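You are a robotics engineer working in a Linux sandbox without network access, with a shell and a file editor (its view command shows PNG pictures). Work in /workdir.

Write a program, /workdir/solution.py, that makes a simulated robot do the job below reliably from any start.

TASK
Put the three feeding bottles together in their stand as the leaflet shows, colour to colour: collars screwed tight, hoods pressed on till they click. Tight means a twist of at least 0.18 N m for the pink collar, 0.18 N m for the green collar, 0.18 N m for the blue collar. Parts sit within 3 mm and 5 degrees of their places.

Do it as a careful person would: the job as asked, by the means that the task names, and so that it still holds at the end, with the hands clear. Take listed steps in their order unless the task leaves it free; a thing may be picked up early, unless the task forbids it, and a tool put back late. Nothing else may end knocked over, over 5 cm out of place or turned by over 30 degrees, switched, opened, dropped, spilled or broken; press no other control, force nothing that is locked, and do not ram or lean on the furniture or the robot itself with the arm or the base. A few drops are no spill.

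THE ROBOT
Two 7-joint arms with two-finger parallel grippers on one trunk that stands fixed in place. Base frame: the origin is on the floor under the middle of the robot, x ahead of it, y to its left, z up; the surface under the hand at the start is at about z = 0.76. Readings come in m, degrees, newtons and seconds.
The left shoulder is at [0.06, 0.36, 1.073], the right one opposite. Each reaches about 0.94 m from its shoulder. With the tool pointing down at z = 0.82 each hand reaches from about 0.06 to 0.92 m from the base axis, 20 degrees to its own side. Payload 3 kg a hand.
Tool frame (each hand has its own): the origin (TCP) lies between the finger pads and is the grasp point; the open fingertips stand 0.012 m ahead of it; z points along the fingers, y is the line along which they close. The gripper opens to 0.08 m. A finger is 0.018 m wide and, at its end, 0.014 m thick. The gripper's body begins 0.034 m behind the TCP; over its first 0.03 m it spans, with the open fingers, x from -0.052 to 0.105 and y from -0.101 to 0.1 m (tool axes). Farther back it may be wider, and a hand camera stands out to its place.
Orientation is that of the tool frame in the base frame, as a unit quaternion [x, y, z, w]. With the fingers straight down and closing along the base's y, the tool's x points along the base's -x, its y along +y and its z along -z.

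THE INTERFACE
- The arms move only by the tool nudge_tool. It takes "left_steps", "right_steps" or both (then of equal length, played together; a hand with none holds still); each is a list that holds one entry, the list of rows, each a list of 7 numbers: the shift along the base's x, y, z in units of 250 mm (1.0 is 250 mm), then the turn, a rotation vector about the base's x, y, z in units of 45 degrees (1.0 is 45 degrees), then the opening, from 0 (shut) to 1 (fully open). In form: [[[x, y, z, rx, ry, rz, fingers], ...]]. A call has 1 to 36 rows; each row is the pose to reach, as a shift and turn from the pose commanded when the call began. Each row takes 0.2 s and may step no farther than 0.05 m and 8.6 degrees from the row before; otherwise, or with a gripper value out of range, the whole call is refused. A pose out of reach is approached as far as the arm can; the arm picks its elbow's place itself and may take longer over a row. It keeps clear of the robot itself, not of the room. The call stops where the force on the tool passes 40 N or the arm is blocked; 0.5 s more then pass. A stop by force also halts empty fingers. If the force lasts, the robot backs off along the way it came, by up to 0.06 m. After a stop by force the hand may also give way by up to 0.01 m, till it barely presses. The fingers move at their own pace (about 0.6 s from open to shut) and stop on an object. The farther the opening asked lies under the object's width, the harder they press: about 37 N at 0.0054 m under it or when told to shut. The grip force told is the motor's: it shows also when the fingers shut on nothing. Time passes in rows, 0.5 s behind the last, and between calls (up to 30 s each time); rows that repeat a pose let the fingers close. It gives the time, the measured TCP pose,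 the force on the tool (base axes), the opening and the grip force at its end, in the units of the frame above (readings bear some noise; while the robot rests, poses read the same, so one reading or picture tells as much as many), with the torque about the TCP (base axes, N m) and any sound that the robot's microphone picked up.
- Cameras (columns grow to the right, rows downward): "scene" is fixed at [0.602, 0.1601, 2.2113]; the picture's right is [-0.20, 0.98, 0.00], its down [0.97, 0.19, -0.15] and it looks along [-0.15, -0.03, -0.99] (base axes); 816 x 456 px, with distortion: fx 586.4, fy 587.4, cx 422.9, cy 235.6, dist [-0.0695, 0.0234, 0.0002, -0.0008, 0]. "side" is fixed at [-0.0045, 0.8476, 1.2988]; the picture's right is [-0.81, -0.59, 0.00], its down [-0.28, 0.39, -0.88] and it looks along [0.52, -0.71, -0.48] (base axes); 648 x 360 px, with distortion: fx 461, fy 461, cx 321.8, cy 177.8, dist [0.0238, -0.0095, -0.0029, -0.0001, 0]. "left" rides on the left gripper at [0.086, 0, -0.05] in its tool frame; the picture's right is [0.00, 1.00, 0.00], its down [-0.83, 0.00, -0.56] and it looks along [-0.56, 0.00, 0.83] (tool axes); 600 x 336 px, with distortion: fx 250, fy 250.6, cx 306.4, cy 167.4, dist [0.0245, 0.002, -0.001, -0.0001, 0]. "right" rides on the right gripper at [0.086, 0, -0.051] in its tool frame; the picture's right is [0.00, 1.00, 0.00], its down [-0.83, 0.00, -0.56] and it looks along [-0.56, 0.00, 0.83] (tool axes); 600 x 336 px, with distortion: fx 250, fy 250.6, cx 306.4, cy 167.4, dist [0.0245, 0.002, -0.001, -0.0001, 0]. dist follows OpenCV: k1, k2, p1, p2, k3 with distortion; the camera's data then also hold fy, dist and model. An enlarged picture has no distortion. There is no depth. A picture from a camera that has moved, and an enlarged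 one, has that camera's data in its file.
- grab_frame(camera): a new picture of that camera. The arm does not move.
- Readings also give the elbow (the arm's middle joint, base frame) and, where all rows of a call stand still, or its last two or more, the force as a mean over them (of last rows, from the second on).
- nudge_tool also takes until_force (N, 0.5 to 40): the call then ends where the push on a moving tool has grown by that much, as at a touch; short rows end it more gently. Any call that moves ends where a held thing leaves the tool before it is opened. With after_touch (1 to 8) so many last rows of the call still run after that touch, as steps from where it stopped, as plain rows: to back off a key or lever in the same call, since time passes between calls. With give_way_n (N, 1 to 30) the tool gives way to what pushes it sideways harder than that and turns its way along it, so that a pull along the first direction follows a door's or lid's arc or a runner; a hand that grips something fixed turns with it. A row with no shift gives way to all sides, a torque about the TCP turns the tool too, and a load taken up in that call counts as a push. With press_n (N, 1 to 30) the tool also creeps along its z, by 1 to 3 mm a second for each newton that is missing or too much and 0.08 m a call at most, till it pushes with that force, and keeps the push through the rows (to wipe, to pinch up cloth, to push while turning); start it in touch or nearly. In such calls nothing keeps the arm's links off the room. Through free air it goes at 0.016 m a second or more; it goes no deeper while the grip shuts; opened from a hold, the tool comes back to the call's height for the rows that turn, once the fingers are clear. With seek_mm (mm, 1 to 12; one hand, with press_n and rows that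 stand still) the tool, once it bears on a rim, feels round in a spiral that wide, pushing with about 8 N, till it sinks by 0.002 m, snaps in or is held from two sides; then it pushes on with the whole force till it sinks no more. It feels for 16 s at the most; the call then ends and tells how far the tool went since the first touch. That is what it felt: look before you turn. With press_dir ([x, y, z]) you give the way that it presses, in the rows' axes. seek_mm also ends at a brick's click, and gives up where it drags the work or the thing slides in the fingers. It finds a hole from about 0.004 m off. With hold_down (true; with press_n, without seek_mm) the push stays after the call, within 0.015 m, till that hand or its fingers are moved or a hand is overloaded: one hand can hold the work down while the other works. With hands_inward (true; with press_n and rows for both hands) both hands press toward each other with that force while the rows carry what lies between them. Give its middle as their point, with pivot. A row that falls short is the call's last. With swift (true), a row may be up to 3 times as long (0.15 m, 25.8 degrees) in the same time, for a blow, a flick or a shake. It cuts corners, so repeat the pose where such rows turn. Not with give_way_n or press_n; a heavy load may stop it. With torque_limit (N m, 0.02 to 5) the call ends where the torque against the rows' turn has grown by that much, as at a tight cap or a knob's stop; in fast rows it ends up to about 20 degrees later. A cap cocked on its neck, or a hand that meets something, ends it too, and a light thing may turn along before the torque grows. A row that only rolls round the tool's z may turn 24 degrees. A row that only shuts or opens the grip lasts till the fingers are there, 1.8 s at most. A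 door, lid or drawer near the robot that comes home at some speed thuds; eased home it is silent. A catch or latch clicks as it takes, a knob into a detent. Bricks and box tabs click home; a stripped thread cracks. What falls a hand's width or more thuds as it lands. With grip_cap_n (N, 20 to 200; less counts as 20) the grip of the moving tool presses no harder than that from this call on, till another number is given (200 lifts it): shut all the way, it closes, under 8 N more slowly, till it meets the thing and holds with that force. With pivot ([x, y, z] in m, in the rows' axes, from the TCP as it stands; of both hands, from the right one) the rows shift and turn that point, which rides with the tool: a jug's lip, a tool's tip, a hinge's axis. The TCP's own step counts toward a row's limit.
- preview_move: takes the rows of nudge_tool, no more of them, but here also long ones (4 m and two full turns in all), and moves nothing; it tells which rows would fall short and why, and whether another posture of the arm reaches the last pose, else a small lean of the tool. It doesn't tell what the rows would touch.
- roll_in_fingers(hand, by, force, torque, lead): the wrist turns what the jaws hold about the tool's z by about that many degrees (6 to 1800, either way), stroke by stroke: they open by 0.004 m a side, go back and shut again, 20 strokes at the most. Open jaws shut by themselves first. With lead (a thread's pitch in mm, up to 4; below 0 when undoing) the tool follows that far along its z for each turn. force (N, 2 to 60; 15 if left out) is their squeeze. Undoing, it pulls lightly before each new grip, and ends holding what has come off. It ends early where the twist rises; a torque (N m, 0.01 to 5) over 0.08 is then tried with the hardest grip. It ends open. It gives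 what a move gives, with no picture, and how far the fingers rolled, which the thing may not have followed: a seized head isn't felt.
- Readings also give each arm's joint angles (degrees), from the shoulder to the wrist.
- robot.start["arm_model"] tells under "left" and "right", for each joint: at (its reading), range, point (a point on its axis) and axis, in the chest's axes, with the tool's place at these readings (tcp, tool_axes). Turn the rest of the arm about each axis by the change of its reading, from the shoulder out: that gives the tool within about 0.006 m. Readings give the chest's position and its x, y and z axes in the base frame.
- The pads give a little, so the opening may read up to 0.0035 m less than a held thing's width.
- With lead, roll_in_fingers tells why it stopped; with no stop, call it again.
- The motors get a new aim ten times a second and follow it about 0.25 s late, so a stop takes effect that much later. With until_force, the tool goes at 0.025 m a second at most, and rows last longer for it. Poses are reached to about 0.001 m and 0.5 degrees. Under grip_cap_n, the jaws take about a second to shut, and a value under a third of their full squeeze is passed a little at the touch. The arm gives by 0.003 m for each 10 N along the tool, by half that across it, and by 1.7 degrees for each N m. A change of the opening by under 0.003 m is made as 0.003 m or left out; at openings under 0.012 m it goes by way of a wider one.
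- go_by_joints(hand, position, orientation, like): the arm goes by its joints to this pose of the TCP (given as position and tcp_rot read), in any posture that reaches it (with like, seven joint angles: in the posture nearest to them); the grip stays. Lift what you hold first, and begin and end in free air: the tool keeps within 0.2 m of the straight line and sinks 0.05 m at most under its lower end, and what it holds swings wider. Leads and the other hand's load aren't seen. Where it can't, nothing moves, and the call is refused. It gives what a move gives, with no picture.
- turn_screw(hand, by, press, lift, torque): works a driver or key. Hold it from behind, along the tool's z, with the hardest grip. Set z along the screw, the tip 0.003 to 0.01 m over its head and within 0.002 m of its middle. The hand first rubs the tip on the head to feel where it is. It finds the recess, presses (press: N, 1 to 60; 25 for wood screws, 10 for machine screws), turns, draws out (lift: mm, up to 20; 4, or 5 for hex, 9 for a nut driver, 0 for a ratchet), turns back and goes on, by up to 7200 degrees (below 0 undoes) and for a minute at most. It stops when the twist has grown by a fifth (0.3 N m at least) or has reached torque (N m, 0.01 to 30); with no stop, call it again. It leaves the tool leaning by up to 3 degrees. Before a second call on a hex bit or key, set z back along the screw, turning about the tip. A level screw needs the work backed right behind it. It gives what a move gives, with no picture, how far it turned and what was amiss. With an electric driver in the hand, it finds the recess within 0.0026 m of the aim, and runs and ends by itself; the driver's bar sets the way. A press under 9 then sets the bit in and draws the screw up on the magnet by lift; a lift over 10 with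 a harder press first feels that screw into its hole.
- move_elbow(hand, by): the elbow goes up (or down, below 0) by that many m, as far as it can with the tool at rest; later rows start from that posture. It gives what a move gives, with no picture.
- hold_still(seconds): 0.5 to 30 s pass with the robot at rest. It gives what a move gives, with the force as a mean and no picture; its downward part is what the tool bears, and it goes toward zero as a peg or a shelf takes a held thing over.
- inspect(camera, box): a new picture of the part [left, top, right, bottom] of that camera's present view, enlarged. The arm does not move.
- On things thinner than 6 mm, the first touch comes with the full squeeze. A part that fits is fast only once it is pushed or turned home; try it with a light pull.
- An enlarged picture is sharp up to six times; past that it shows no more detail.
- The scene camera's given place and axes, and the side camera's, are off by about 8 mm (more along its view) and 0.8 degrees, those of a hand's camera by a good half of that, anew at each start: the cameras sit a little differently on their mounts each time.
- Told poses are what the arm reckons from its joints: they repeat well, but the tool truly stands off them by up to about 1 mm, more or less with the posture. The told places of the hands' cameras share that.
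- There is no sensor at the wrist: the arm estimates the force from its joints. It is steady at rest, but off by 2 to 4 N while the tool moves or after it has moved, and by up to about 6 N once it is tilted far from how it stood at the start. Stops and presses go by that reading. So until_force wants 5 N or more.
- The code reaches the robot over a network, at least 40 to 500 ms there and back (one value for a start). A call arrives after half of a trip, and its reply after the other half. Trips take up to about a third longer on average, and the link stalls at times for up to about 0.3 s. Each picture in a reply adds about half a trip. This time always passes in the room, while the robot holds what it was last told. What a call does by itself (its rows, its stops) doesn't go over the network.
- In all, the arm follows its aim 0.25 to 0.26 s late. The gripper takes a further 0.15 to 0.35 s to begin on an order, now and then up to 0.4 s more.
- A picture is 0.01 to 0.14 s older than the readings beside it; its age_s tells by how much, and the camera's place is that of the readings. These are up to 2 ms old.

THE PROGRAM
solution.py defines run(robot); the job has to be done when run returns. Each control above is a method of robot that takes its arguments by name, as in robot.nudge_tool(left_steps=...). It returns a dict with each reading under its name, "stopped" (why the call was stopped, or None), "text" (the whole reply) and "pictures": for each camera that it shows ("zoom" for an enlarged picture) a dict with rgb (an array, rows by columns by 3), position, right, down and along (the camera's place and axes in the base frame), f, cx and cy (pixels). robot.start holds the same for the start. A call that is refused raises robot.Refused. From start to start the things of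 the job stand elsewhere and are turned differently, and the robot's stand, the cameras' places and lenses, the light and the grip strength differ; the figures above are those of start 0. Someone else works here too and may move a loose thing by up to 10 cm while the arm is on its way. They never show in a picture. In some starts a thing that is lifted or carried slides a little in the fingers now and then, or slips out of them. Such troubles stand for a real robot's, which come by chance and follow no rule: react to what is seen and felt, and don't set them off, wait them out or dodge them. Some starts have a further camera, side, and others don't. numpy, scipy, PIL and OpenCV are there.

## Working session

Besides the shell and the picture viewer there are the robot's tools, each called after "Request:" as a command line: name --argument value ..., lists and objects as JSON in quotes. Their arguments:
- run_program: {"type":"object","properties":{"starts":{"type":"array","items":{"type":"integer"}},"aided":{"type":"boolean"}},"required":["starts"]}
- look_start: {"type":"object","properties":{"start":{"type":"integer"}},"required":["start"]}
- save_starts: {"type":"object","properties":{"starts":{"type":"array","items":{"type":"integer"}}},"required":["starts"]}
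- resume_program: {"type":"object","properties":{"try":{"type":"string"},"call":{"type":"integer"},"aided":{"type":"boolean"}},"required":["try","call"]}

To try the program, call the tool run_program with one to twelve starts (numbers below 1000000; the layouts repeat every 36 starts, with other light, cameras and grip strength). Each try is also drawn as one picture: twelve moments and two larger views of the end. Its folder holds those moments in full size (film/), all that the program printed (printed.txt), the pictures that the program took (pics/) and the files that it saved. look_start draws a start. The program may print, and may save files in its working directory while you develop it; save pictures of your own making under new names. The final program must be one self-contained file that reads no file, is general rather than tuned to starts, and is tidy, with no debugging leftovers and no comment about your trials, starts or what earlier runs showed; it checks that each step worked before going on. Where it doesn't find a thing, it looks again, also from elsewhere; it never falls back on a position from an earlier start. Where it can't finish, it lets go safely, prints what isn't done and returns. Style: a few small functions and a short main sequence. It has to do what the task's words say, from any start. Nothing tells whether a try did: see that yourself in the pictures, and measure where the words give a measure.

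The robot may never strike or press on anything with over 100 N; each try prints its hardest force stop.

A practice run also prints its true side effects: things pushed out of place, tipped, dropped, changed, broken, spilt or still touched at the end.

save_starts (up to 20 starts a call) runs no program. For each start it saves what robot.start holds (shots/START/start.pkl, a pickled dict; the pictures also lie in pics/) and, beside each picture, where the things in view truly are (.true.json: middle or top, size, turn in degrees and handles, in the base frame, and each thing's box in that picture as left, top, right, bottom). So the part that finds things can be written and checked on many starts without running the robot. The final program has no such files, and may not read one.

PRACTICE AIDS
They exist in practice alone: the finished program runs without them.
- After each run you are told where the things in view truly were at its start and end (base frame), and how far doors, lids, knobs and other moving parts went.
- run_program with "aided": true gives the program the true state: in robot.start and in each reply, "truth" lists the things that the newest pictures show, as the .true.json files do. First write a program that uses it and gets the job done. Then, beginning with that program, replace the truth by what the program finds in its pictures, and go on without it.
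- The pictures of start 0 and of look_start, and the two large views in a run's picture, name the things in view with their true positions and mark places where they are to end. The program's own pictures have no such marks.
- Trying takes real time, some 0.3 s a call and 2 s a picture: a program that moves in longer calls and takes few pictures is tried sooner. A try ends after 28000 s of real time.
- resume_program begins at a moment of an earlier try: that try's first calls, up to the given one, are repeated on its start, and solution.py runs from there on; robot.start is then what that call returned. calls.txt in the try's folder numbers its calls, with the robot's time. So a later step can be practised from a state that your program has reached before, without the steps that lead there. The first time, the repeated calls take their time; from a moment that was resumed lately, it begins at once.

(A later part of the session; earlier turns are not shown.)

```bash
cd /workdir && wc -l src/* && cat src/a_head.py src/b_shapes.py src/e_chain.py src/f_arm.py
```

```text
   47 src/a_head.py
   77 src/b_shapes.py
  146 src/c_view.py
   84 src/d_find.py
   57 src/e_chain.py
  144 src/f_arm.py
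  184 src/g_room.py
  229 src/h_bench.py
  199 src/i_plan.py
  222 src/j_skills.py
  114 src/k_screw.py
   53 src/m_main.py
 1556 total
"""Assemble three feeding bottles in their stand: bottles, vent tubes, teats, collars, hoods."""
import contextlib
import copy
import itertools
from collections import Counter
from dataclasses import dataclass, replace
from functools import partial

import cv2
import numpy as np
from scipy.spatial import ConvexHull, KDTree
from scipy.spatial.transform import Rotation

TABLE = 0.76
UP = np.array([0.0, 0.0, 1.0])
LEVEL = np.array([1.0, 1.0, 0.0])
COLOURS = ("pink", "green", "blue")


def unit(v):
    return v / np.linalg.norm(v, axis=-1, keepdims=True)


def turn(vector):
    """Rotation matrix of a rotation vector in radians."""
    return Rotation.from_rotvec(vector).as_matrix()


def aligning(a, b):
    """The least rotation that takes the direction a to b."""
    axis = np.cross(a, b)
    return turn(axis * np.arctan2(np.linalg.norm(axis), a @ b) / (np.linalg.norm(axis) + 1e-12))


def heading(degrees):
    return np.array([np.cos(np.radians(degrees)), np.sin(np.radians(degrees)), 0.0])


def azimuth(direction):
    return np.degrees(np.arctan2(direction[1], direction[0]))


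def pointing(yaw, tilt=0.0):
    """Tool axes with the fingers down, leant forward by tilt and then turned by yaw (degrees)."""
    return Rotation.from_euler("ZY", [yaw, -tilt], degrees=True).as_matrix() @ np.diag([-1.0, 1.0, -1.0])


def turned(*profiles):
    """Convex pieces of a solid of revolution, each given by (height, radius) pairs in mm."""
    angles = np.linspace(0, 2 * np.pi, 48, endpoint=False)
    return [np.array([[r * np.cos(a), r * np.sin(a), h] for h, r in profile for a in angles]) / 1000 for profile in profiles]


def box(xs, ys, zs):
    """Corners of a box, given by its spans in mm."""
    return np.array(list(itertools.product(xs, ys, zs))) / 1000


SHAPES = {
    "ring": turned([(10, 34.5), (32, 34.5)]),
    "bottle": turned([(0, 27.3), (85, 27.8), (98, 20.7)], [(98, 20.7), (114, 20.7)]),
    "tube": turned([(0, 4), (74, 4)], [(74, 4), (88, 16), (99, 16)], [(99, 20), (102, 20)]),
    "flange": turned([(99, 20), (102, 20)]),
    "teat": turned([(0, 11.5), (4.7, 11.5)], [(4.7, 20), (7.9, 20)], [(7.9, 14.4), (15.7, 14.4), (22, 13), (25.7, 10.8), (30.7, 5.7)],
                   [(30.7, 5.2), (37.7, 5.8), (44.2, 2.6)]),
    "nipple": turned([(11, 14.4), (15.7, 14.4), (22, 13), (25.7, 10.8), (30.7, 5.7)], [(30.7, 5.2), (37.7, 5.8), (44.2, 2.6)]),
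    "collar": turned([(0, 27), (11.3, 27)], [(11.3, 24), (19.3, 24)]),
    "hood": turned([(0, 27), (4, 27), (20, 26.2), (32, 25), (42, 21), (48, 16.5), (49.5, 12)]),
    "stand": [box((-130, 130), (-44, 44), (0, 10))],
    "rack": [box((-110, 110), (-35, 35), (0, 10))] + [turned([(10, 11), (42, 11)])[0] + [x, 0, 0] for x in (-0.075, 0, 0.075)],
    "leaflet": [np.array([[x, y, z] for y in (-0.215, 0.215) for x, z in ((-0.09, 0), (0.064, 0.266), (0.09, 0))])],
}
SHAPES["squeezed teat"] = [piece * [1, 0.73, 1] for piece in SHAPES["teat"]]


def hand_shape(opening):
    """Convex pieces of the gripper in its tool frame; the two fingers come first."""
    gap = 500 * opening
    finger = np.vstack([box((-9, 9), (gap, gap + 14), (-8, 12)), box((-11, 11), (gap + 6, gap + 26), (-34,))])
    return [finger, finger * [1, -1, 1], np.vstack([box((-19, 19), (-101, 101), (-34,)), box((-31, 31), (-103, 103), (-70, -100))]),
            box((-52, -28), (-25, 25), (-45, -85)), box((68, 105), (-16, 16), (-34, -70)), box((28, 80), (-12, 12), (-55, -100)),
            turned([(-100, 46), (-150, 46)])[0]]


@dataclass(eq=False)
class Thing:
    """A rigid thing: the middle of its foot, and its axes with z from foot to top.

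    match is the share of its outline that was seen; worked counts the steps done on it since it was put in place.
    """
    kind: str
    colour: str
    place: np.ndarray
    frame: np.ndarray
    match: float = 0.0
    worked: int = 0

    def __str__(self):
        return f"{self.colour} {self.kind}" if self.colour in COLOURS else self.kind

    def pieces(self):
        return [piece @ self.frame.T + self.place for piece in SHAPES[self.kind]]

    def at(self, height):
        return self.place + height * self.frame[:, 2]

    def middle(self):
        heights = np.vstack(SHAPES[self.kind])[:, 2]
        return self.at((heights.min() + heights.max()) / 2)

    def lean(self):
        """Degrees between its axis and the vertical."""
        return np.degrees(np.arccos(np.clip(self.frame[2, 2], -1, 1)))

    def placed(self, place, frame):
        """The thing, known in a frame at this pose, in the outer frame."""
        return self.moved(place, frame, np.zeros(3))

    def within(self, place, frame):
        """The thing in a frame at this pose."""
        return self.moved(-place, frame.T, place)

    def moved(self, shift, spin, pivot):
        return replace(self, place=spin @ (self.place - pivot) + pivot + shift, frame=spin @ self.frame)
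class Chain:
    """Kinematics of one arm, for many postures at once (joint angles in radians)."""

    def __init__(self, model, chest):
        self.at, (self.low, self.high) = np.radians(model["at"]), np.radians(model["range"]).T
        self.points, self.axes = np.array(model["point"]) + chest, unit(np.array(model["axis"]))
        self.tcp, self.tool = np.array(model["tcp"]) + chest, np.array(model["tool_axes"]).T
        self.cross = [np.cross(np.eye(3), axis) for axis in self.axes]

    def forward(self, q):
        """Points and axes of the joints, and place and axes of the tool."""
        R, t = np.tile(np.eye(3), (len(q), 1, 1)), np.zeros((len(q), 3))
        points, axes = [], []
        for angle, point, axis, K in zip((q - self.at).T[:, :, None, None], self.points, self.axes, self.cross):
            points.append(R @ point + t)
            axes.append(R @ axis)
            R = R @ (np.eye(3) + np.sin(angle) * K + (1 - np.cos(angle)) * (K @ K))
            t = points[-1] - R @ point
        return np.stack(points, 1), np.stack(axes, 1), R @ self.tcp + t, R @ self.tool

    def refine(self, q, places, frames, steps=30):
        """Postures near q, with the elbow swung about as far aside, that reach the poses; and which of them do reach."""
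        low, high, swivel = self.low + 0.12, self.high - 0.12, q[:, 2]
        low[3], high[3] = 0.68, high[3] + 0.05
        for step in range(steps + 1):
            points, axes, tcp, R = self.forward(q)
            spin = Rotation.from_matrix(frames @ R.transpose(0, 2, 1)).as_rotvec()
            miss = np.concatenate([places - tcp, 0.3 * spin], 1)
            if step == steps:
                return q, np.linalg.norm(miss, axis=1) < 0.001
            J = np.concatenate([np.cross(axes, tcp[:, None] - points), 0.3 * axes], 2)
            stiff = np.full(q.shape, 0.004 if step < steps - 8 else 0.0002) + 5.0 * ((q <= low) | (q >= high)) * (step % 3 > 0)
            pull = np.zeros(q.shape)
            if step < steps - 8:
                stiff[:, 2] += 0.02
                pull[:, 2] = 0.02 * (swivel - q[:, 2])
            change = np.linalg.solve(J @ J.transpose(0, 2, 1) + stiff[:, :, None] * np.eye(7),
                                     J @ miss[:, :, None] + pull[:, :, None])[:, :, 0]
            q = np.clip(q + change / np.maximum(1, np.abs(change).max(1, keepdims=True) / 0.5), low, high)

    def strain(self, q):
        """How awkward postures are: elbow swung aside, wrist twisted, joints near their ends."""
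        near_end = np.maximum(0, 0.45 - np.minimum(q - self.low, self.high - q))
        return q[..., 2] ** 2 + 0.1 * q[..., 4] ** 2 + 12 * (near_end ** 2).sum(-1) + 0.3 * np.maximum(0, 1.1 - q[..., 3])

    def inverse(self, places, frames, swivel=0.0):
        """The easiest posture for each pose with the elbow about so far aside, and its strain (infinite if out of reach)."""
        middle = (self.low[6] + self.high[6]) / 2
        seeds = np.array([[0, 0.2 + 0.8 * abs(swivel), swivel, 1.9, twist, 1.0, middle + roll] for twist in (-1.2, 1.2) for roll in (-1.9, 0, 1.9)])
        reach = places - 0.2 * frames[:, :, 2] - self.points[0]
        q = np.tile(seeds, (len(places), 1, 1))
        q[:, :, 0] = (self.axes[0, 2] * np.arctan2(reach[:, 1], reach[:, 0]))[:, None] - swivel
        q, reached = self.refine(q.reshape(-1, 7), places.repeat(len(seeds), 0), frames.repeat(len(seeds), 0))
        strain = np.where(reached, self.strain(q), np.inf).reshape(len(places), -1)
        return q.reshape(len(places), -1, 7)[np.arange(len(places)), strain.argmin(1)], strain.min(1)


class Trouble(Exception):
    """A step did not go as it should."""


@dataclass
class Pose:
    """A pose of the tool with the posture that reaches it and what it costs in awkwardness and lack of room."""
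    place: np.ndarray
    frame: np.ndarray
    posture: np.ndarray
    opening: float = 0.08
    cost: float = 0.0
    number: int = 0


class Arm:
    """One arm with its gripper and camera.

    load is the part that it holds, in the tool frame, and swings tells that it was taken lying, so that it may pivot in the jaws;
    home is the pose in which it waits, and keep_off the space that the other arm fills in its own;
    strain is how far the tool has been pushed off its commanded place;
    whim is how much chance may sway the choice of its poses, so that a step that keeps failing is tried in other ways.
    """

    def __init__(self, robot, side, readings):
        self.robot, self.side, self.readings = robot, side, readings
        self.chain = Chain(robot.start["arm_model"][side], np.array(robot.start["chest position"]))
        self.inward = 1 if side == "right" else -1
        self.opening, self.mount, self.strain = 0.08, np.zeros(6), np.zeros(3)
        self.load = self.wood = self.home = self.keep_off = None
        self.whim, self.clicked, self.swings = 0.0, False, False
        self.lens = View(robot.start["pictures"][side], np.zeros(2), self.mount).within(*self.pose())

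    def read(self, name):
        return np.array(self.readings[f"{self.side}_{name}"], float)

    def pose(self):
        return self.read("position"), Rotation.from_quat(self.read("tcp_rot")).as_matrix()

    def width(self):
        return float(self.read("gripper_width"))

    def posture(self):
        return np.radians(self.read("joint angles"))

    def stance(self):
        return Pose(*self.pose(), self.posture())

    def held(self):
        """The load in the base frame."""
        return self.load.placed(*self.pose())

    def hold(self, part):
        """Takes note of a part as the load, which the jaws have centred between them."""
        load, flat = part.within(*self.pose()), np.array([1, 0, 1])
        along, axis = -load.place @ load.frame[:, 2], unit(load.frame[:, 2] * flat)
        axes = np.array([np.cross([0, 1, 0], axis), [0, 1, 0], axis]).T
        self.load, self.swings = replace(load, place=load.at(along) * flat - along * axis, frame=axes), 30 < part.lean() < 150

    def check_load(self, view):
        """Takes note if the load has sunk or swung in the jaws, and tells whether it is known how it sits there."""
        load, view = self.load, view.within(*self.pose())
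        model = replace(load, kind="squeezed teat") if load.kind == "teat" else load
        if not self.swings:
            seen, = fit([replace(model, place=np.zeros(3), frame=np.eye(3))], [view.within(load.place, load.frame)], SINKS, 0.012)
            if seen.match > 0.4 and seen.place[2] * self.held().frame[2, 2] < -0.0015:
                self.load = replace(load, place=load.at(seen.place[2] - 0.001))
            if seen.match > 0.6 and load.kind != "bottle":
                self.load.place[1] = np.clip(load.place[1] + 0.8 * seen.place[1], -0.002, 0.002)
            return True
        best, = fit([model], [view], SHIFTS, 0.012)
        down, needed = -self.pose()[1][2] * [1, 0, 1], best.match + 0.12
        for drop, angle in itertools.product((0, 0.007), np.radians(range(-60, 61, 15))) if best.match < 0.8 else ():
            seen, = fit([model.moved(drop * down, turn([0, angle, 0]), np.zeros(3))], [view], SWINGS, 0.012)
            best = seen if seen.match > max(needed, best.match) else best
        if best.match > 0.5 and np.linalg.norm(best.place - load.place) > 0.003:
            self.load = replace(best, kind=load.kind, place=best.place * [1, 0, 1])
        return best.match > 0.65

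    def order(self, control, **arguments):
        reply = getattr(self.robot, control)(**arguments)
        self.readings.update(reply)
        self.strain, self.clicked = np.zeros(3), bool(self.load) and (self.clicked or "heard: snap" in reply["text"])
        if "left the tool" in (reply["stopped"] or "") or self.load and self.width() < 0.004:
            lost, self.load = self.load, None
            raise Trouble(f"the {lost or 'part'} slipped out of the fingers")
        if reply["stopped"] and not {"until_force", "torque_limit", "seek_mm"} & set(arguments):
            raise Trouble(reply["stopped"])
        return reply

    def nudge(self, shift=(0, 0, 0), spin=(0, 0, 0), rows=1, **options):
        """Shifts (m) and turns (degrees) the tool in even rows, and lets it come to rest."""
        whole, ease = np.append(np.divide(shift, 0.25), np.divide(spin, 45)), np.append(self.strain / 0.25, np.zeros(3))
        steps = [[*(ease + whole * min(1, k / rows)).tolist(), self.opening / 0.08] for k in range(1, rows + 2)]
        return self.order("nudge_tool", **{f"{self.side}_steps": [steps]}, **options)

    def glide(self, place, frame=None, pace=0.02, **options):
        """Goes straight to a pose; pace is the length of a row."""
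        now, axes = self.pose()
        spin = Rotation.from_matrix((axes if frame is None else frame) @ axes.T).as_rotvec(degrees=True)
        rows = max(np.linalg.norm(place - now) / pace, np.linalg.norm(spin) / 7, 1)
        reply = self.nudge(place - now, spin, min(35, int(np.ceil(rows))), **options)
        if not reply["stopped"] and np.linalg.norm(self.pose()[0] - place) > 0.007:
            raise Trouble("the arm fell short of its aim")
        return reply

    def touch(self, place):
        """Goes gently toward a place; tells whether something was met on the way."""
        return bool(self.glide(place, pace=0.005, until_force=7)["stopped"])

    def press(self, force, turn_by=0, rows=6, shift=(0, 0, 0), **options):
        """Pushes straight down with a force, turning about the vertical meanwhile; the next other move takes the push off."""
        self.strain = np.zeros(3)
        reply = self.nudge(shift, turn_by * UP, rows, press_n=force, press_dir=[0, 0, -1], **options)
        if not reply["stopped"]:
            self.strain = 0.00065 * max(0, self.read("contact_force")[2]) * UP
        return reply

    def jaws(self, opening, **options):
        if self.strain.any():
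            self.nudge()
        self.opening, before = float(np.clip(opening, 0, 0.08)), self.pose()[0]
        self.nudge(**options)
        if np.linalg.norm(self.pose()[0] - before) > 0.002 and opening == 0:
            self.strain = self.pose()[0] - before

    def swing(self, pose):
        """Goes to a pose by the joints; tells whether the robot knew a way."""
        with contextlib.suppress(self.robot.Refused):
            return bool(self.order("go_by_joints", hand=self.side, position=pose.place.tolist(), like=np.degrees(pose.posture).tolist(),
                                   orientation=Rotation.from_matrix(pose.frame).as_quat().tolist()))
        return False

    def look(self, *things):
        """A picture from the hand's camera, enlarged on the given things."""
        place, frame = self.pose()
        low, high = np.zeros(2), np.array(self.lens.clear.shape[::-1])
        if things:
            pixels = self.lens.project((np.vstack([p for thing in things for p in thing.pieces()]) - place) @ frame)
            low, high = np.clip(pixels.min(0) - 24, 0, high - 48), np.clip(pixels.max(0) + 24, 48, high)
        picture = self.robot.inspect(camera=self.side, box=np.int32([*low, *high]).tolist())["pictures"]["zoom"]
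        view, own = View(picture, self.wood, self.mount), hand_shape(self.width())[:2] + (self.load.pieces() if self.load else [])
        self.wood = view.wood
        return view.hiding([piece @ frame.T + place for piece in own])
```

```bash
cd /workdir && cat src/g_room.py src/h_bench.py
```

```text
BALL = 0.06
POST = np.array([-0.18, 0.0])


def skin(pieces):
    """Points about 7 mm apart on the surfaces of convex pieces."""
    points = []
    for piece in pieces:
        count = int(np.ptp(piece, axis=0).max() / 0.006) + 2
        mix = np.array([(i, j, count - i - j) for i in range(count + 1) for j in range(count + 1 - i)]) / count
        points.append((mix @ piece[ConvexHull(piece).simplices]).reshape(-1, 3))
    points = np.vstack(points)
    return np.vstack([points[np.unique(np.round(points / 0.007) @ [1, 1e3, 1e6], return_index=True)[1]], *pieces[:2]])


def balls(arm, postures):
    """Middles of the balls that fill the arm: six from elbow to wrist, two behind the gripper, three in it, four at the shoulder."""
    joints, axes, places, frames = arm.chain.forward(postures)
    shoulder, elbow, wrist, across = joints[:, 1], joints[:, 3], joints[:, 5], 0.065 * arm.inward * axes[:, 5]
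    links = [elbow + 0.07 * axes[:, 3], elbow - 0.07 * axes[:, 3], (elbow + wrist) / 2, (elbow + 2 * wrist) / 3 + across, wrist + across, wrist]
    hand = [(0, 0, -0.25), (0, 0, -0.19), (0.04, 0, -0.05), (0, 0.05, -0.05), (0, -0.05, -0.05)]
    base = [shoulder + 0.07 * axes[:, 1], shoulder - 0.07 * axes[:, 1], (shoulder + elbow) / 2, shoulder - 0.12 * UP]
    return np.stack(links + [places + frames @ point for point in hand] + base, 1)


def apart(some, others):
    """The least gap between two arms' balls, for each posture of the first."""
    return np.linalg.norm(some[:, :, None] - others, axis=3).min((1, 2)) - 2 * BALL


class Room:
    """How much free space there is round the things and the walls; all that lies under a thing counts as filled."""

    def __init__(self, things, table):
        tops = np.zeros(GRID.shape[:2])
        for piece in (piece for thing in things for piece in thing.pieces()):
            mask = np.zeros(tops.shape, np.uint8)
            paint(mask, (piece[:, 1::-1] - CORNER[::-1]) / CELL, 1)
            roofs = ConvexHull(piece).equations
            roofs = roofs[roofs[:, 2] > 0.2]
            heights = (-(GRID[mask > 0] @ roofs[:, :2].T + roofs[:, 3]) / roofs[:, 2]).min(1)
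            tops[mask > 0] = np.maximum(tops[mask > 0], heights)
        if table:
            self.near_edge = table[0][0]
            tops[(GRID[..., 0] > table[1][0]) | (GRID[..., 1] < table[0][1] - 0.145)] = 3
        self.free = np.array([cv2.distanceTransform(np.uint8(tops < TABLE + CELL * (layer + 0.5)), cv2.DIST_L2, 5) for layer in range(75)]) * CELL

    def gap(self, points, limit):
        """Distance from the points to the nearest obstacle, as far as limit."""
        cells = np.int32(np.round((points - np.append(CORNER, TABLE)) / CELL))
        rows, columns = np.moveaxis(np.clip(cells[..., :2], 0, np.array(GRID.shape[:2]) - 1), -1, 0)
        gaps = np.minimum(limit, 3 * (points[..., 2] - TABLE - 0.002))
        for down in range(int(limit / CELL)):
            layers = np.clip(cells[..., 2] - down, 0, len(self.free) - 1)
            gaps = np.minimum(gaps, np.hypot(self.free[layers, rows, columns], down * CELL))
        return gaps

    def link_gap(self, arm, postures):
        links = balls(arm, postures)[:, :8]
        return np.min([self.gap(links, 0.1), links[..., 2] - TABLE, np.linalg.norm(links[..., :2] - POST, axis=2) - 0.03], (0, 2)) - BALL

    def margin(self, arm, postures, opening, load=None):
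        """For each posture the least gap that the hand, its load and the links leave."""
        places, frames = arm.chain.forward(postures)[2:]
        hand = skin(hand_shape(opening) + (load.pieces() if load else []))
        return np.minimum(self.gap(hand @ frames.transpose(0, 2, 1) + places[:, None], 0.04).min(1), self.link_gap(arm, postures))


def ranked(arm, room, places, frames, opening, costs=0.0, rise=0.0, swivel=0.0):
    """Those of the poses that the arm reaches, and can rise from, without touching anything; the best first."""
    def arm_gap(postures):
        return 0.55 * np.minimum(room.link_gap(arm, postures), apart(balls(arm, postures), arm.keep_off))

    places, frames = np.array(places), np.array(frames)
    postures, strains = arm.chain.inverse(places, frames, swivel)
    usable = np.flatnonzero(strains < np.inf)
    if not len(usable):
        return []
    raised, reached = arm.chain.refine(postures[usable], places[usable] + rise * UP, frames[usable])
    reached &= np.abs(raised - postures[usable]).max(1) < 0.3 + 5 * rise
    margins = np.zeros(len(places))
    margins[usable] = reached * np.minimum.reduce([room.margin(arm, postures[usable], opening), arm_gap(postures[usable]), arm_gap(raised)])
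    across = np.maximum(0, arm.inward * (places[:, 1] - 0.14) - 0.14)
    costs = costs + strains + 5 * np.maximum(0, 1 - margins / 0.022) ** 3 + 20 * across + 0.04 * np.abs(postures - arm.posture()).sum(1)
    costs += arm.whim * np.random.random(len(costs))
    return [Pose(places[k], frames[k], postures[k], opening, costs[k], k) for k in np.argsort(costs) if margins[k] > 0.003]


def shifted(arm, pose, shift, room=None):
    """The pose shifted as far as the arm reaches without a jump, clear of the other one and, given a room, of its things."""
    count = 12 + int(np.linalg.norm(shift) / 0.03)
    places = pose.place + np.linspace(np.zeros(3), shift, count)
    postures, reached = arm.chain.refine(np.tile(pose.posture, (count, 1)), places, np.tile(pose.frame, (count, 1, 1)))
    blocked = np.abs(np.diff(postures, axis=0, prepend=pose.posture[None])).max(1) > 0.4
    if room:
        blocked |= ~reached | (room.margin(arm, postures, arm.width(), arm.load) < 0.018)
    good = np.flatnonzero(reached & (blocked.cumsum() == 0) & (apart(balls(arm, postures), arm.keep_off) > 0.01))
    return replace(pose, place=places[good[-1]], posture=postures[good[-1]]) if len(good) else pose


def drawn_back(arm, pose):
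    """The pose from which a hand comes to a grip on a stack, and to which it withdraws."""
    return shifted(arm, shifted(arm, pose, -0.04 * pose.frame[:, 2]), 0.1 * UP)


def slide(arm, pose):
    """Shifts the tool, at a gentle pace, to the place of a pose."""
    shift = pose.place - arm.pose()[0]
    if np.linalg.norm(shift) > 0.003:
        arm.nudge(shift, rows=min(35, 1 + int(np.linalg.norm(shift) / 0.022)))


def rise(arm, by):
    """Lifts the tool straight up, as far as the arm reaches."""
    slide(arm, shifted(arm, arm.stance(), max(0, by) * UP))


def level_way(arm, room, aim):
    """The poses of the level way over the table, straight or round a corner, that ends nearest to an aim."""
    start = arm.stance()
    shift = (aim - start.place) * LEVEL
    end = shifted(arm, start, shift, room)
    ways = [(np.linalg.norm((aim - end.place) * LEVEL), [end])]
    for share, aside in itertools.product((0.15, 0.5, 0.85), (0.07, -0.07, 0.13, -0.13)) if ways[0][0] > 0.14 else ():
        corner = shifted(arm, start, share * shift + aside * np.cross(UP, unit(shift)), room)
        if corner.place[0] > min(start.place[0], room.near_edge + 0.06):
            end = shifted(arm, corner, (aim - corner.place) * LEVEL, room)
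            ways.append((np.linalg.norm((aim - end.place) * LEVEL) + 0.3 * abs(aside), [corner, end]))
    return min(ways, key=lambda way: way[0])[1]


def carry(arm, room, aim):
    """Takes a load toward a place, lifting it only as far as it takes to clear what lies on the way."""
    for height in (0.03, 0.07, 0.145):
        climb = TABLE + height - np.vstack(arm.held().pieces())[:, 2].min()
        if climb > -0.015 and np.linalg.norm((aim - arm.pose()[0]) * LEVEL) > 0.02:
            rise(arm, climb)
            for pose in level_way(arm, room, aim):
                slide(arm, pose)
    rise(arm, aim[2] - arm.pose()[0][2])


def detours(arm, start, goal):
    """Lists of poses that lead from a start to a goal: straight, over the top or round the arm's own side."""
    yield [goal]
    halfway = (start.posture + goal.posture) / 2
    poses = start, Pose(*(value[0] for value in arm.chain.forward(halfway[None])[2:]), halfway), goal
    for far, aside, height in ((0.8, 0, max(start.place[2], goal.place[2]) + 0.06), (0.48, 0, 1.2), (0.48, 0.15, 1.0), (0.48, 0.15, 1.2)):
        first, between, last = (shifted(arm, pose, [min(0, far - pose.place[0]), -arm.inward * aside, max(0, height - pose.place[2])])
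                                for pose in poses)
        yield from ([between, goal], [first, goal], [last, goal], [first, last, goal])


def strays(arm, postures):
    """Whether the tool leaves the straight line by more than the robot allows in a move by the joints."""
    places = arm.chain.forward(postures)[2]
    line = np.linspace(places[0], places[-1], 24)
    return np.linalg.norm(places[:, None] - line, axis=2).min(1).max() > 0.18 or places[:, 2].min() < line[:, 2].min() - 0.04


def route(arm, room, others, start, goal, skip=0):
    """The poses by which an arm best gets to a goal past the things and the other arm's balls, and by how much they lack room."""
    ways = []
    for way in itertools.islice(detours(arm, start, goal), skip, None):
        legs = [np.linspace(a.posture, b.posture, 30) for a, b in zip([start, *way], way)]
        gaps = np.minimum(room.margin(arm, np.vstack(legs), arm.width(), arm.load), apart(balls(arm, np.vstack(legs)), others))
        wanted = np.minimum(0.02, np.minimum(gaps[0] + 0.003 * np.arange(len(gaps)), gaps[-1] + 0.003 * np.arange(len(gaps))[::-1]))
        lack = min(0.01, gaps[0], gaps[-1]) - gaps.min()
        cost = (wanted - gaps).max() + 2 * max(0, lack) + sum(0.002 + 0.015 * strays(arm, leg) for leg in legs)
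        ways.append((cost, way, lack))
        if cost < 0.007:
            break
    return min(ways, key=lambda option: option[0])[1:]


def travel(arm, other, room, goal):
    """Goes to a pose in free air; where there is no way, or the robot refuses it, it tries others from farther up and out."""
    for skip in (0, 0, 1, 5, 9):
        way, lack = route(arm, room, balls(other, other.posture()[None]), arm.stance(), goal, skip)
        if lack < 0.005 and all(arm.swing(pose) for pose in way):
            return
        rise(arm, min(0.04, 1.1 - arm.pose()[0][2]))
        slide(arm, shifted(arm, arm.stance(), np.clip([0.48, 0.1 - 0.2 * arm.inward, 0] - arm.pose()[0], -0.06, 0.06) * LEVEL, room))
    raise Trouble("there is no free way for the arm")
KINDS = ("bottle", "tube", "teat", "collar", "hood")
TINTS = {"tube": "purple", "teat": "amber"}
RESTS = {"bottle": (0, 90), "tube": (81,), "teat": (0, 114), "collar": (0, 180), "hood": (0, 93, 180)}
LOOKOUTS = {"left": [(0.37, 0.5), (0.52, 0.2)], "right": [(0.38, -0.31), (0.36, -0.02), (0.52, -0.2)]}
FURTHER_LOOKOUTS = {"left": [(0.6, 0.45), (0.33, 0.25)], "right": [(0.6, 0.0), (0.62, -0.22)]}


def suits(part, kind, colour):
    return part.kind == kind and (part.colour == colour or part.colour not in COLOURS)


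def landmark_of(stack):
    """What shows best where the top of a stack is."""
    top = stack[-1]
    if top.kind == "collar":
        return Thing("nipple", "amber", np.append(top.place[:2], TABLE + HANDLING["teat"].seat), np.eye(3))
    return replace(top, kind="flange") if top.kind == "tube" else top


def seated(kind, stack):
    """The part of a kind that belongs on a stack, in its place over the ring."""
    ring = stack[0]
    return Thing(kind, TINTS.get(kind, ring.colour), np.append(ring.place[:2], TABLE + HANDLING[kind].seat), np.eye(3))


def seen_top(stack, views):
    """The landmark of a stack, upright or tipped in its ring, whichever fits best."""
    ring, landmark = stack[0], landmark_of(stack)
    landmark, views = replace(landmark, place=np.append(ring.place[:2], landmark.place[2])), [view.hiding(ring.pieces()) for view in views]
    best, = fit([landmark], views)
    for lean in (6, 12, 18, 24) if best.match < 0.55 else ():
        for yaw in np.linspace(0, 360, lean, endpoint=False):
            seen, = fit([landmark.moved(0, turn(np.radians(lean) * heading(yaw + 90)), ring.at(0.028) + 0.027 * heading(yaw))], views)
            best = seen if seen.match > max(0.5, best.match + 0.1 * (best.lean() < 1)) else best
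    return best


class Bench:
    """The arms and all that is known of the table.

    stacks holds, for each colour, the ring and the parts seen on it, built all that was put there, and leaning the bottle if it leans;
    busy is the job in hand, troubles counts the failures of each, and doubted maps the spots where something unknown was seen.
    """

    def __init__(self, robot):
        readings = dict(robot.start)
        self.arms = [Arm(robot, side, readings) for side in LOOKOUTS]
        for arm in self.arms:
            arm.home = self.lookout(arm, LOOKOUTS[arm.side][0])
            self.other(arm).keep_off = balls(arm, arm.home.posture[None])
        self.table, self.fixtures, self.loose, self.stacks, self.built, self.leaning = None, [], [], {}, {}, {}
        self.doubted, self.busy, self.troubles = np.zeros(GRID.shape[:2], bool), None, Counter()

    def turn_to(self, job):
        """Takes up a job, with the more freedom in the choice of poses the more often it has failed."""
        self.busy = job
        for arm in self.arms:
            arm.whim = 0.5 * max(0, self.troubles[job] - 1)

    def stage(self, colour):
        """How many steps are done for a bottle."""
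        return sum(1 + part.worked for part in self.stacks.get(colour, [])[1:])

    def rings(self):
        return [stack[0] for stack in self.stacks.values()]

    def things(self):
        plate = [replace(ring, kind="stand", colour="white") for ring in self.rings()[1:2]]
        return self.fixtures + self.loose + plate + [thing for stack in self.stacks.values() for thing in stack]

    def stacked(self):
        return [piece for stack in self.stacks.values() for part in stack[1:] for piece in part.pieces()]

    def room(self, *without):
        return Room([thing for thing in self.things() if thing not in without], self.table)

    def park(self, arm):
        if np.linalg.norm(arm.pose()[0] - arm.home.place) > 0.01:
            travel(arm, self.other(arm), self.room(), arm.home)

    def other(self, arm):
        return self.arms[arm is self.arms[0]]

    def go(self, arm, goal):
        """Takes an arm to a pose in free air, once the other arm is out of the way."""
        self.park(self.other(arm))
        if arm.load:
            carry(arm, self.room(), goal.place)
        travel(arm, self.other(arm), self.room(), goal)

    def lookout(self, arm, spot):
        place, frame = np.append(spot, 1.17), pointing(0, -10)
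        return Pose(place, frame, arm.chain.inverse(place[None], frame[None])[0][0])

    def overview(self, spots):
        """Pictures of the whole table, by arm."""
        views = {}
        for arm in self.arms:
            for spot in spots[arm.side][::-1]:
                self.go(arm, self.lookout(arm, spot))
                views.setdefault(arm, []).append(arm.look())
        return views

    def note_stand(self, rings):
        """Takes note of where the rings are; what stands in them has moved with them."""
        moved = {ring.colour: [ring] for ring in rings}
        for colour, (ring, *parts) in self.stacks.items():
            moved[colour] += [replace(part, place=part.place + moved[colour][0].place - ring.place) for part in parts]
        self.stacks = moved

    def note_furniture(self, views):
        self.note_stand(find_stand(views))
        self.table, self.fixtures = find_table(views), []
        for kind, yaws in (("leaflet", range(-30, 31, 3)), ("rack", range(0, 180, 6))):
            allowed = self.open_table() & (GRID[..., 0] < self.table[1][0] - 0.06)
            self.fixtures += find(views, resting(kind, "white", [0], yaws), allowed, height=TABLE + 0.01)[:1]

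    def open_table(self):
        """Map of the table top where neither the stand nor the leaflet is."""
        taken = sum(footprint(thing, GRID.shape[:2], CORNER) for thing in self.things() if thing.kind in ("stand", "leaflet"))
        return ((GRID > self.table[0]) & (GRID < self.table[1])).all(2) & (taken == 0)

    def calibrate(self, arm, views):
        """Finds how the arm's camera sits on its mount, from looks at the rings from several sides."""
        middle, close = self.rings()[1].place, []
        facing = azimuth(middle - arm.chain.points[0])
        for side, height in ((-1, 0.22), (0, 0.1), (1, 0.22)):
            aims = np.array(list(itertools.product((75, 60, 45, 30), (0.02, 0.06, 0.1), (0, 0.03, 0.06))))
            places = [middle - back * heading(facing + side * yaw) + (height + rise) * UP for yaw, back, rise in aims]
            frames = [pointing(facing + side * yaw, -8) for yaw in aims[:, 0]]
            for pose in ranked(arm, self.room(), places, frames, 0.08, aims @ [-0.03, 10, 15], 0.05)[:1]:
                self.go(arm, pose)
                close.append(arm.look(*self.rings()))
        rings = fit(self.rings(), views + close, reach=0.016, mount=arm.mount)
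        rings = fit(rings, views + close, reach=0.004, mount=arm.mount)
        if rings[0].match < 0.85 - 0.2 * arm.whim:
            arm.mount[:] = 0
            raise Trouble("the looks at the stand do not agree")
        self.note_stand(rings)

    def missing(self):
        """How many parts of each kind and colour are not accounted for."""
        whole = Counter((kind, TINTS.get(kind, colour)) for kind in KINDS for colour in COLOURS)
        return whole - Counter((part.kind, part.colour) for part in self.things() + [arm.load for arm in self.arms if arm.load])

    def search(self, views, allowed, floor=TABLE, least=0.4):
        """Finds missing parts that rest on a floor, however they lie."""
        found = []
        for (kind, colour), count in self.missing().items():
            known = [piece for thing in self.things() if thing.colour == colour for piece in thing.pieces()]
            fits, rest = [], [view.hiding(known) for view in views]
            for lean in RESTS[kind]:
                if sum(part.match > 0.85 for part in fits) < count:
                    attitudes = resting(kind, colour, [lean], range(0, 360, 10) if lean % 180 else [0], floor)
                    fits += find(rest, attitudes, allowed, FLOATS if lean % 180 or floor > TABLE else SLIDES)
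            found += fits
        for part in sorted(found, key=lambda part: -part.match):
            if (part.kind, part.colour) in self.missing() and part.match > least:
                if all(overlap(part, other) < 0.3 for other in self.loose if other.colour == part.colour):
                    self.loose.append(part)

    def note_parts(self, views):
        self.loose = []
        self.search([view.hiding(self.stacked()) for view in views], self.open_table())

    def note_stacks(self, views):
        """Strikes off the parts that are not seen on their stacks, and notes the bottles that lean."""
        self.leaning = {}
        for colour, stack in self.stacks.items():
            stack += [replace(part, place=np.append(stack[0].place[:2], part.place[2])) for part in self.built.get(colour, [])[len(stack):]]
            self.built[colour] = list(stack)
            while stack[1:] and (top := seen_top(stack, views)).match < 0.3:
                stack.pop()
            if stack[1:] and np.linalg.norm((top.middle() - stack[0].place) * LEVEL) > 0.007:
                foot = np.append(stack[0].place[:2], landmark_of(stack).place[2])
                self.leaning[colour] = seated("bottle", stack).moved(top.place - foot, top.frame, foot)

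    def note_perched(self, views):
        """Finds parts that have fallen on the stand or a stack; one that has fallen right into its place counts as put on."""
        for stack in self.stacks.values():
            home = seated(KINDS[min(4, len(stack) - 1)], stack)
            if (home.kind, home.colour) not in self.missing() or len(stack) > 5:
                continue
            if home.kind == "bottle":
                stack.append(home)
                continue
            model = replace(home, kind="flange") if home.kind == "tube" else home
            part, = fit([replace(model, place=home.place + 0.005 * UP)], views, FLOATS, 0.015)
            off = np.abs(part.middle() - model.middle())
            sits = (off < (0.007, 0.007, 0.02)).all() and part.lean() < 20 if home.kind == "collar" else (off < 0.003).all() and part.lean() < 8
            if part.match > 0.65 and sits and home.kind != "hood":
                stack.append(replace(home, place=home.place + off[2] * (home.kind == "collar") * UP))
            elif part.match > 0.55 and part.middle()[2] > model.middle()[2] - 0.003:
                self.loose.append(replace(part, kind=home.kind))
        self.note_stacks(views)
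        near = np.linalg.norm(GRID - self.rings()[1].place[:2], axis=2) < 0.16
        for floor, allowed in ((0.012, near | self.open_table()), (0.032, near), (0.127, near)):
            self.search(views, allowed, TABLE + floor, 0.5)

    def survey(self):
        """Finds all things anew; where some are missing, it looks from more places."""
        views = self.overview(LOOKOUTS)
        self.note_furniture(sum(views.values(), []))
        for arm in self.arms[::-1]:
            if not arm.mount.any():
                self.calibrate(arm, views[arm])
        views = sum(views.values(), [])
        self.note_furniture(views)
        self.note_stacks(views)
        self.note_parts(views)
        if self.missing() or self.arms[0].whim:
            views += sum(self.overview(FURTHER_LOOKOUTS).values(), [])
            self.note_parts(views)
        if self.missing():
            self.note_perched(views)

    def confirm(self, arm):
        """A wide look from where the arm is, to see that no part lies near it where none is known; a spot is doubted only once."""
        view = arm.look()
        rest = view.hiding([piece for thing in self.things() for piece in thing.pieces()])
        near = cv2.erode(np.uint8(self.open_table()), np.ones((11, 11))) * (np.linalg.norm(GRID - arm.pose()[0][:2], axis=2) < 0.22)
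        maps = [overhead([rest], colour, TABLE) for colour in (*COLOURS, "purple", "amber")]
        visible = sample(rest.clear, rest.project(np.dstack([GRID, np.full(GRID.shape[:2], TABLE)])))
        maps[-1] -= 1.3 * cv2.blur(maps[-1], (25, 25)) / (cv2.blur(visible, (25, 25)) + 0.05)
        strange = np.any([cv2.blur(np.float32(near * seen), (5, 5)) > 0.3 for seen in maps], 0) & ~self.doubted
        if strange.any():
            self.doubted |= cv2.dilate(np.uint8(strange), np.ones((9, 9))) > 0
            raise Trouble("something on the table has moved")
        return view
```

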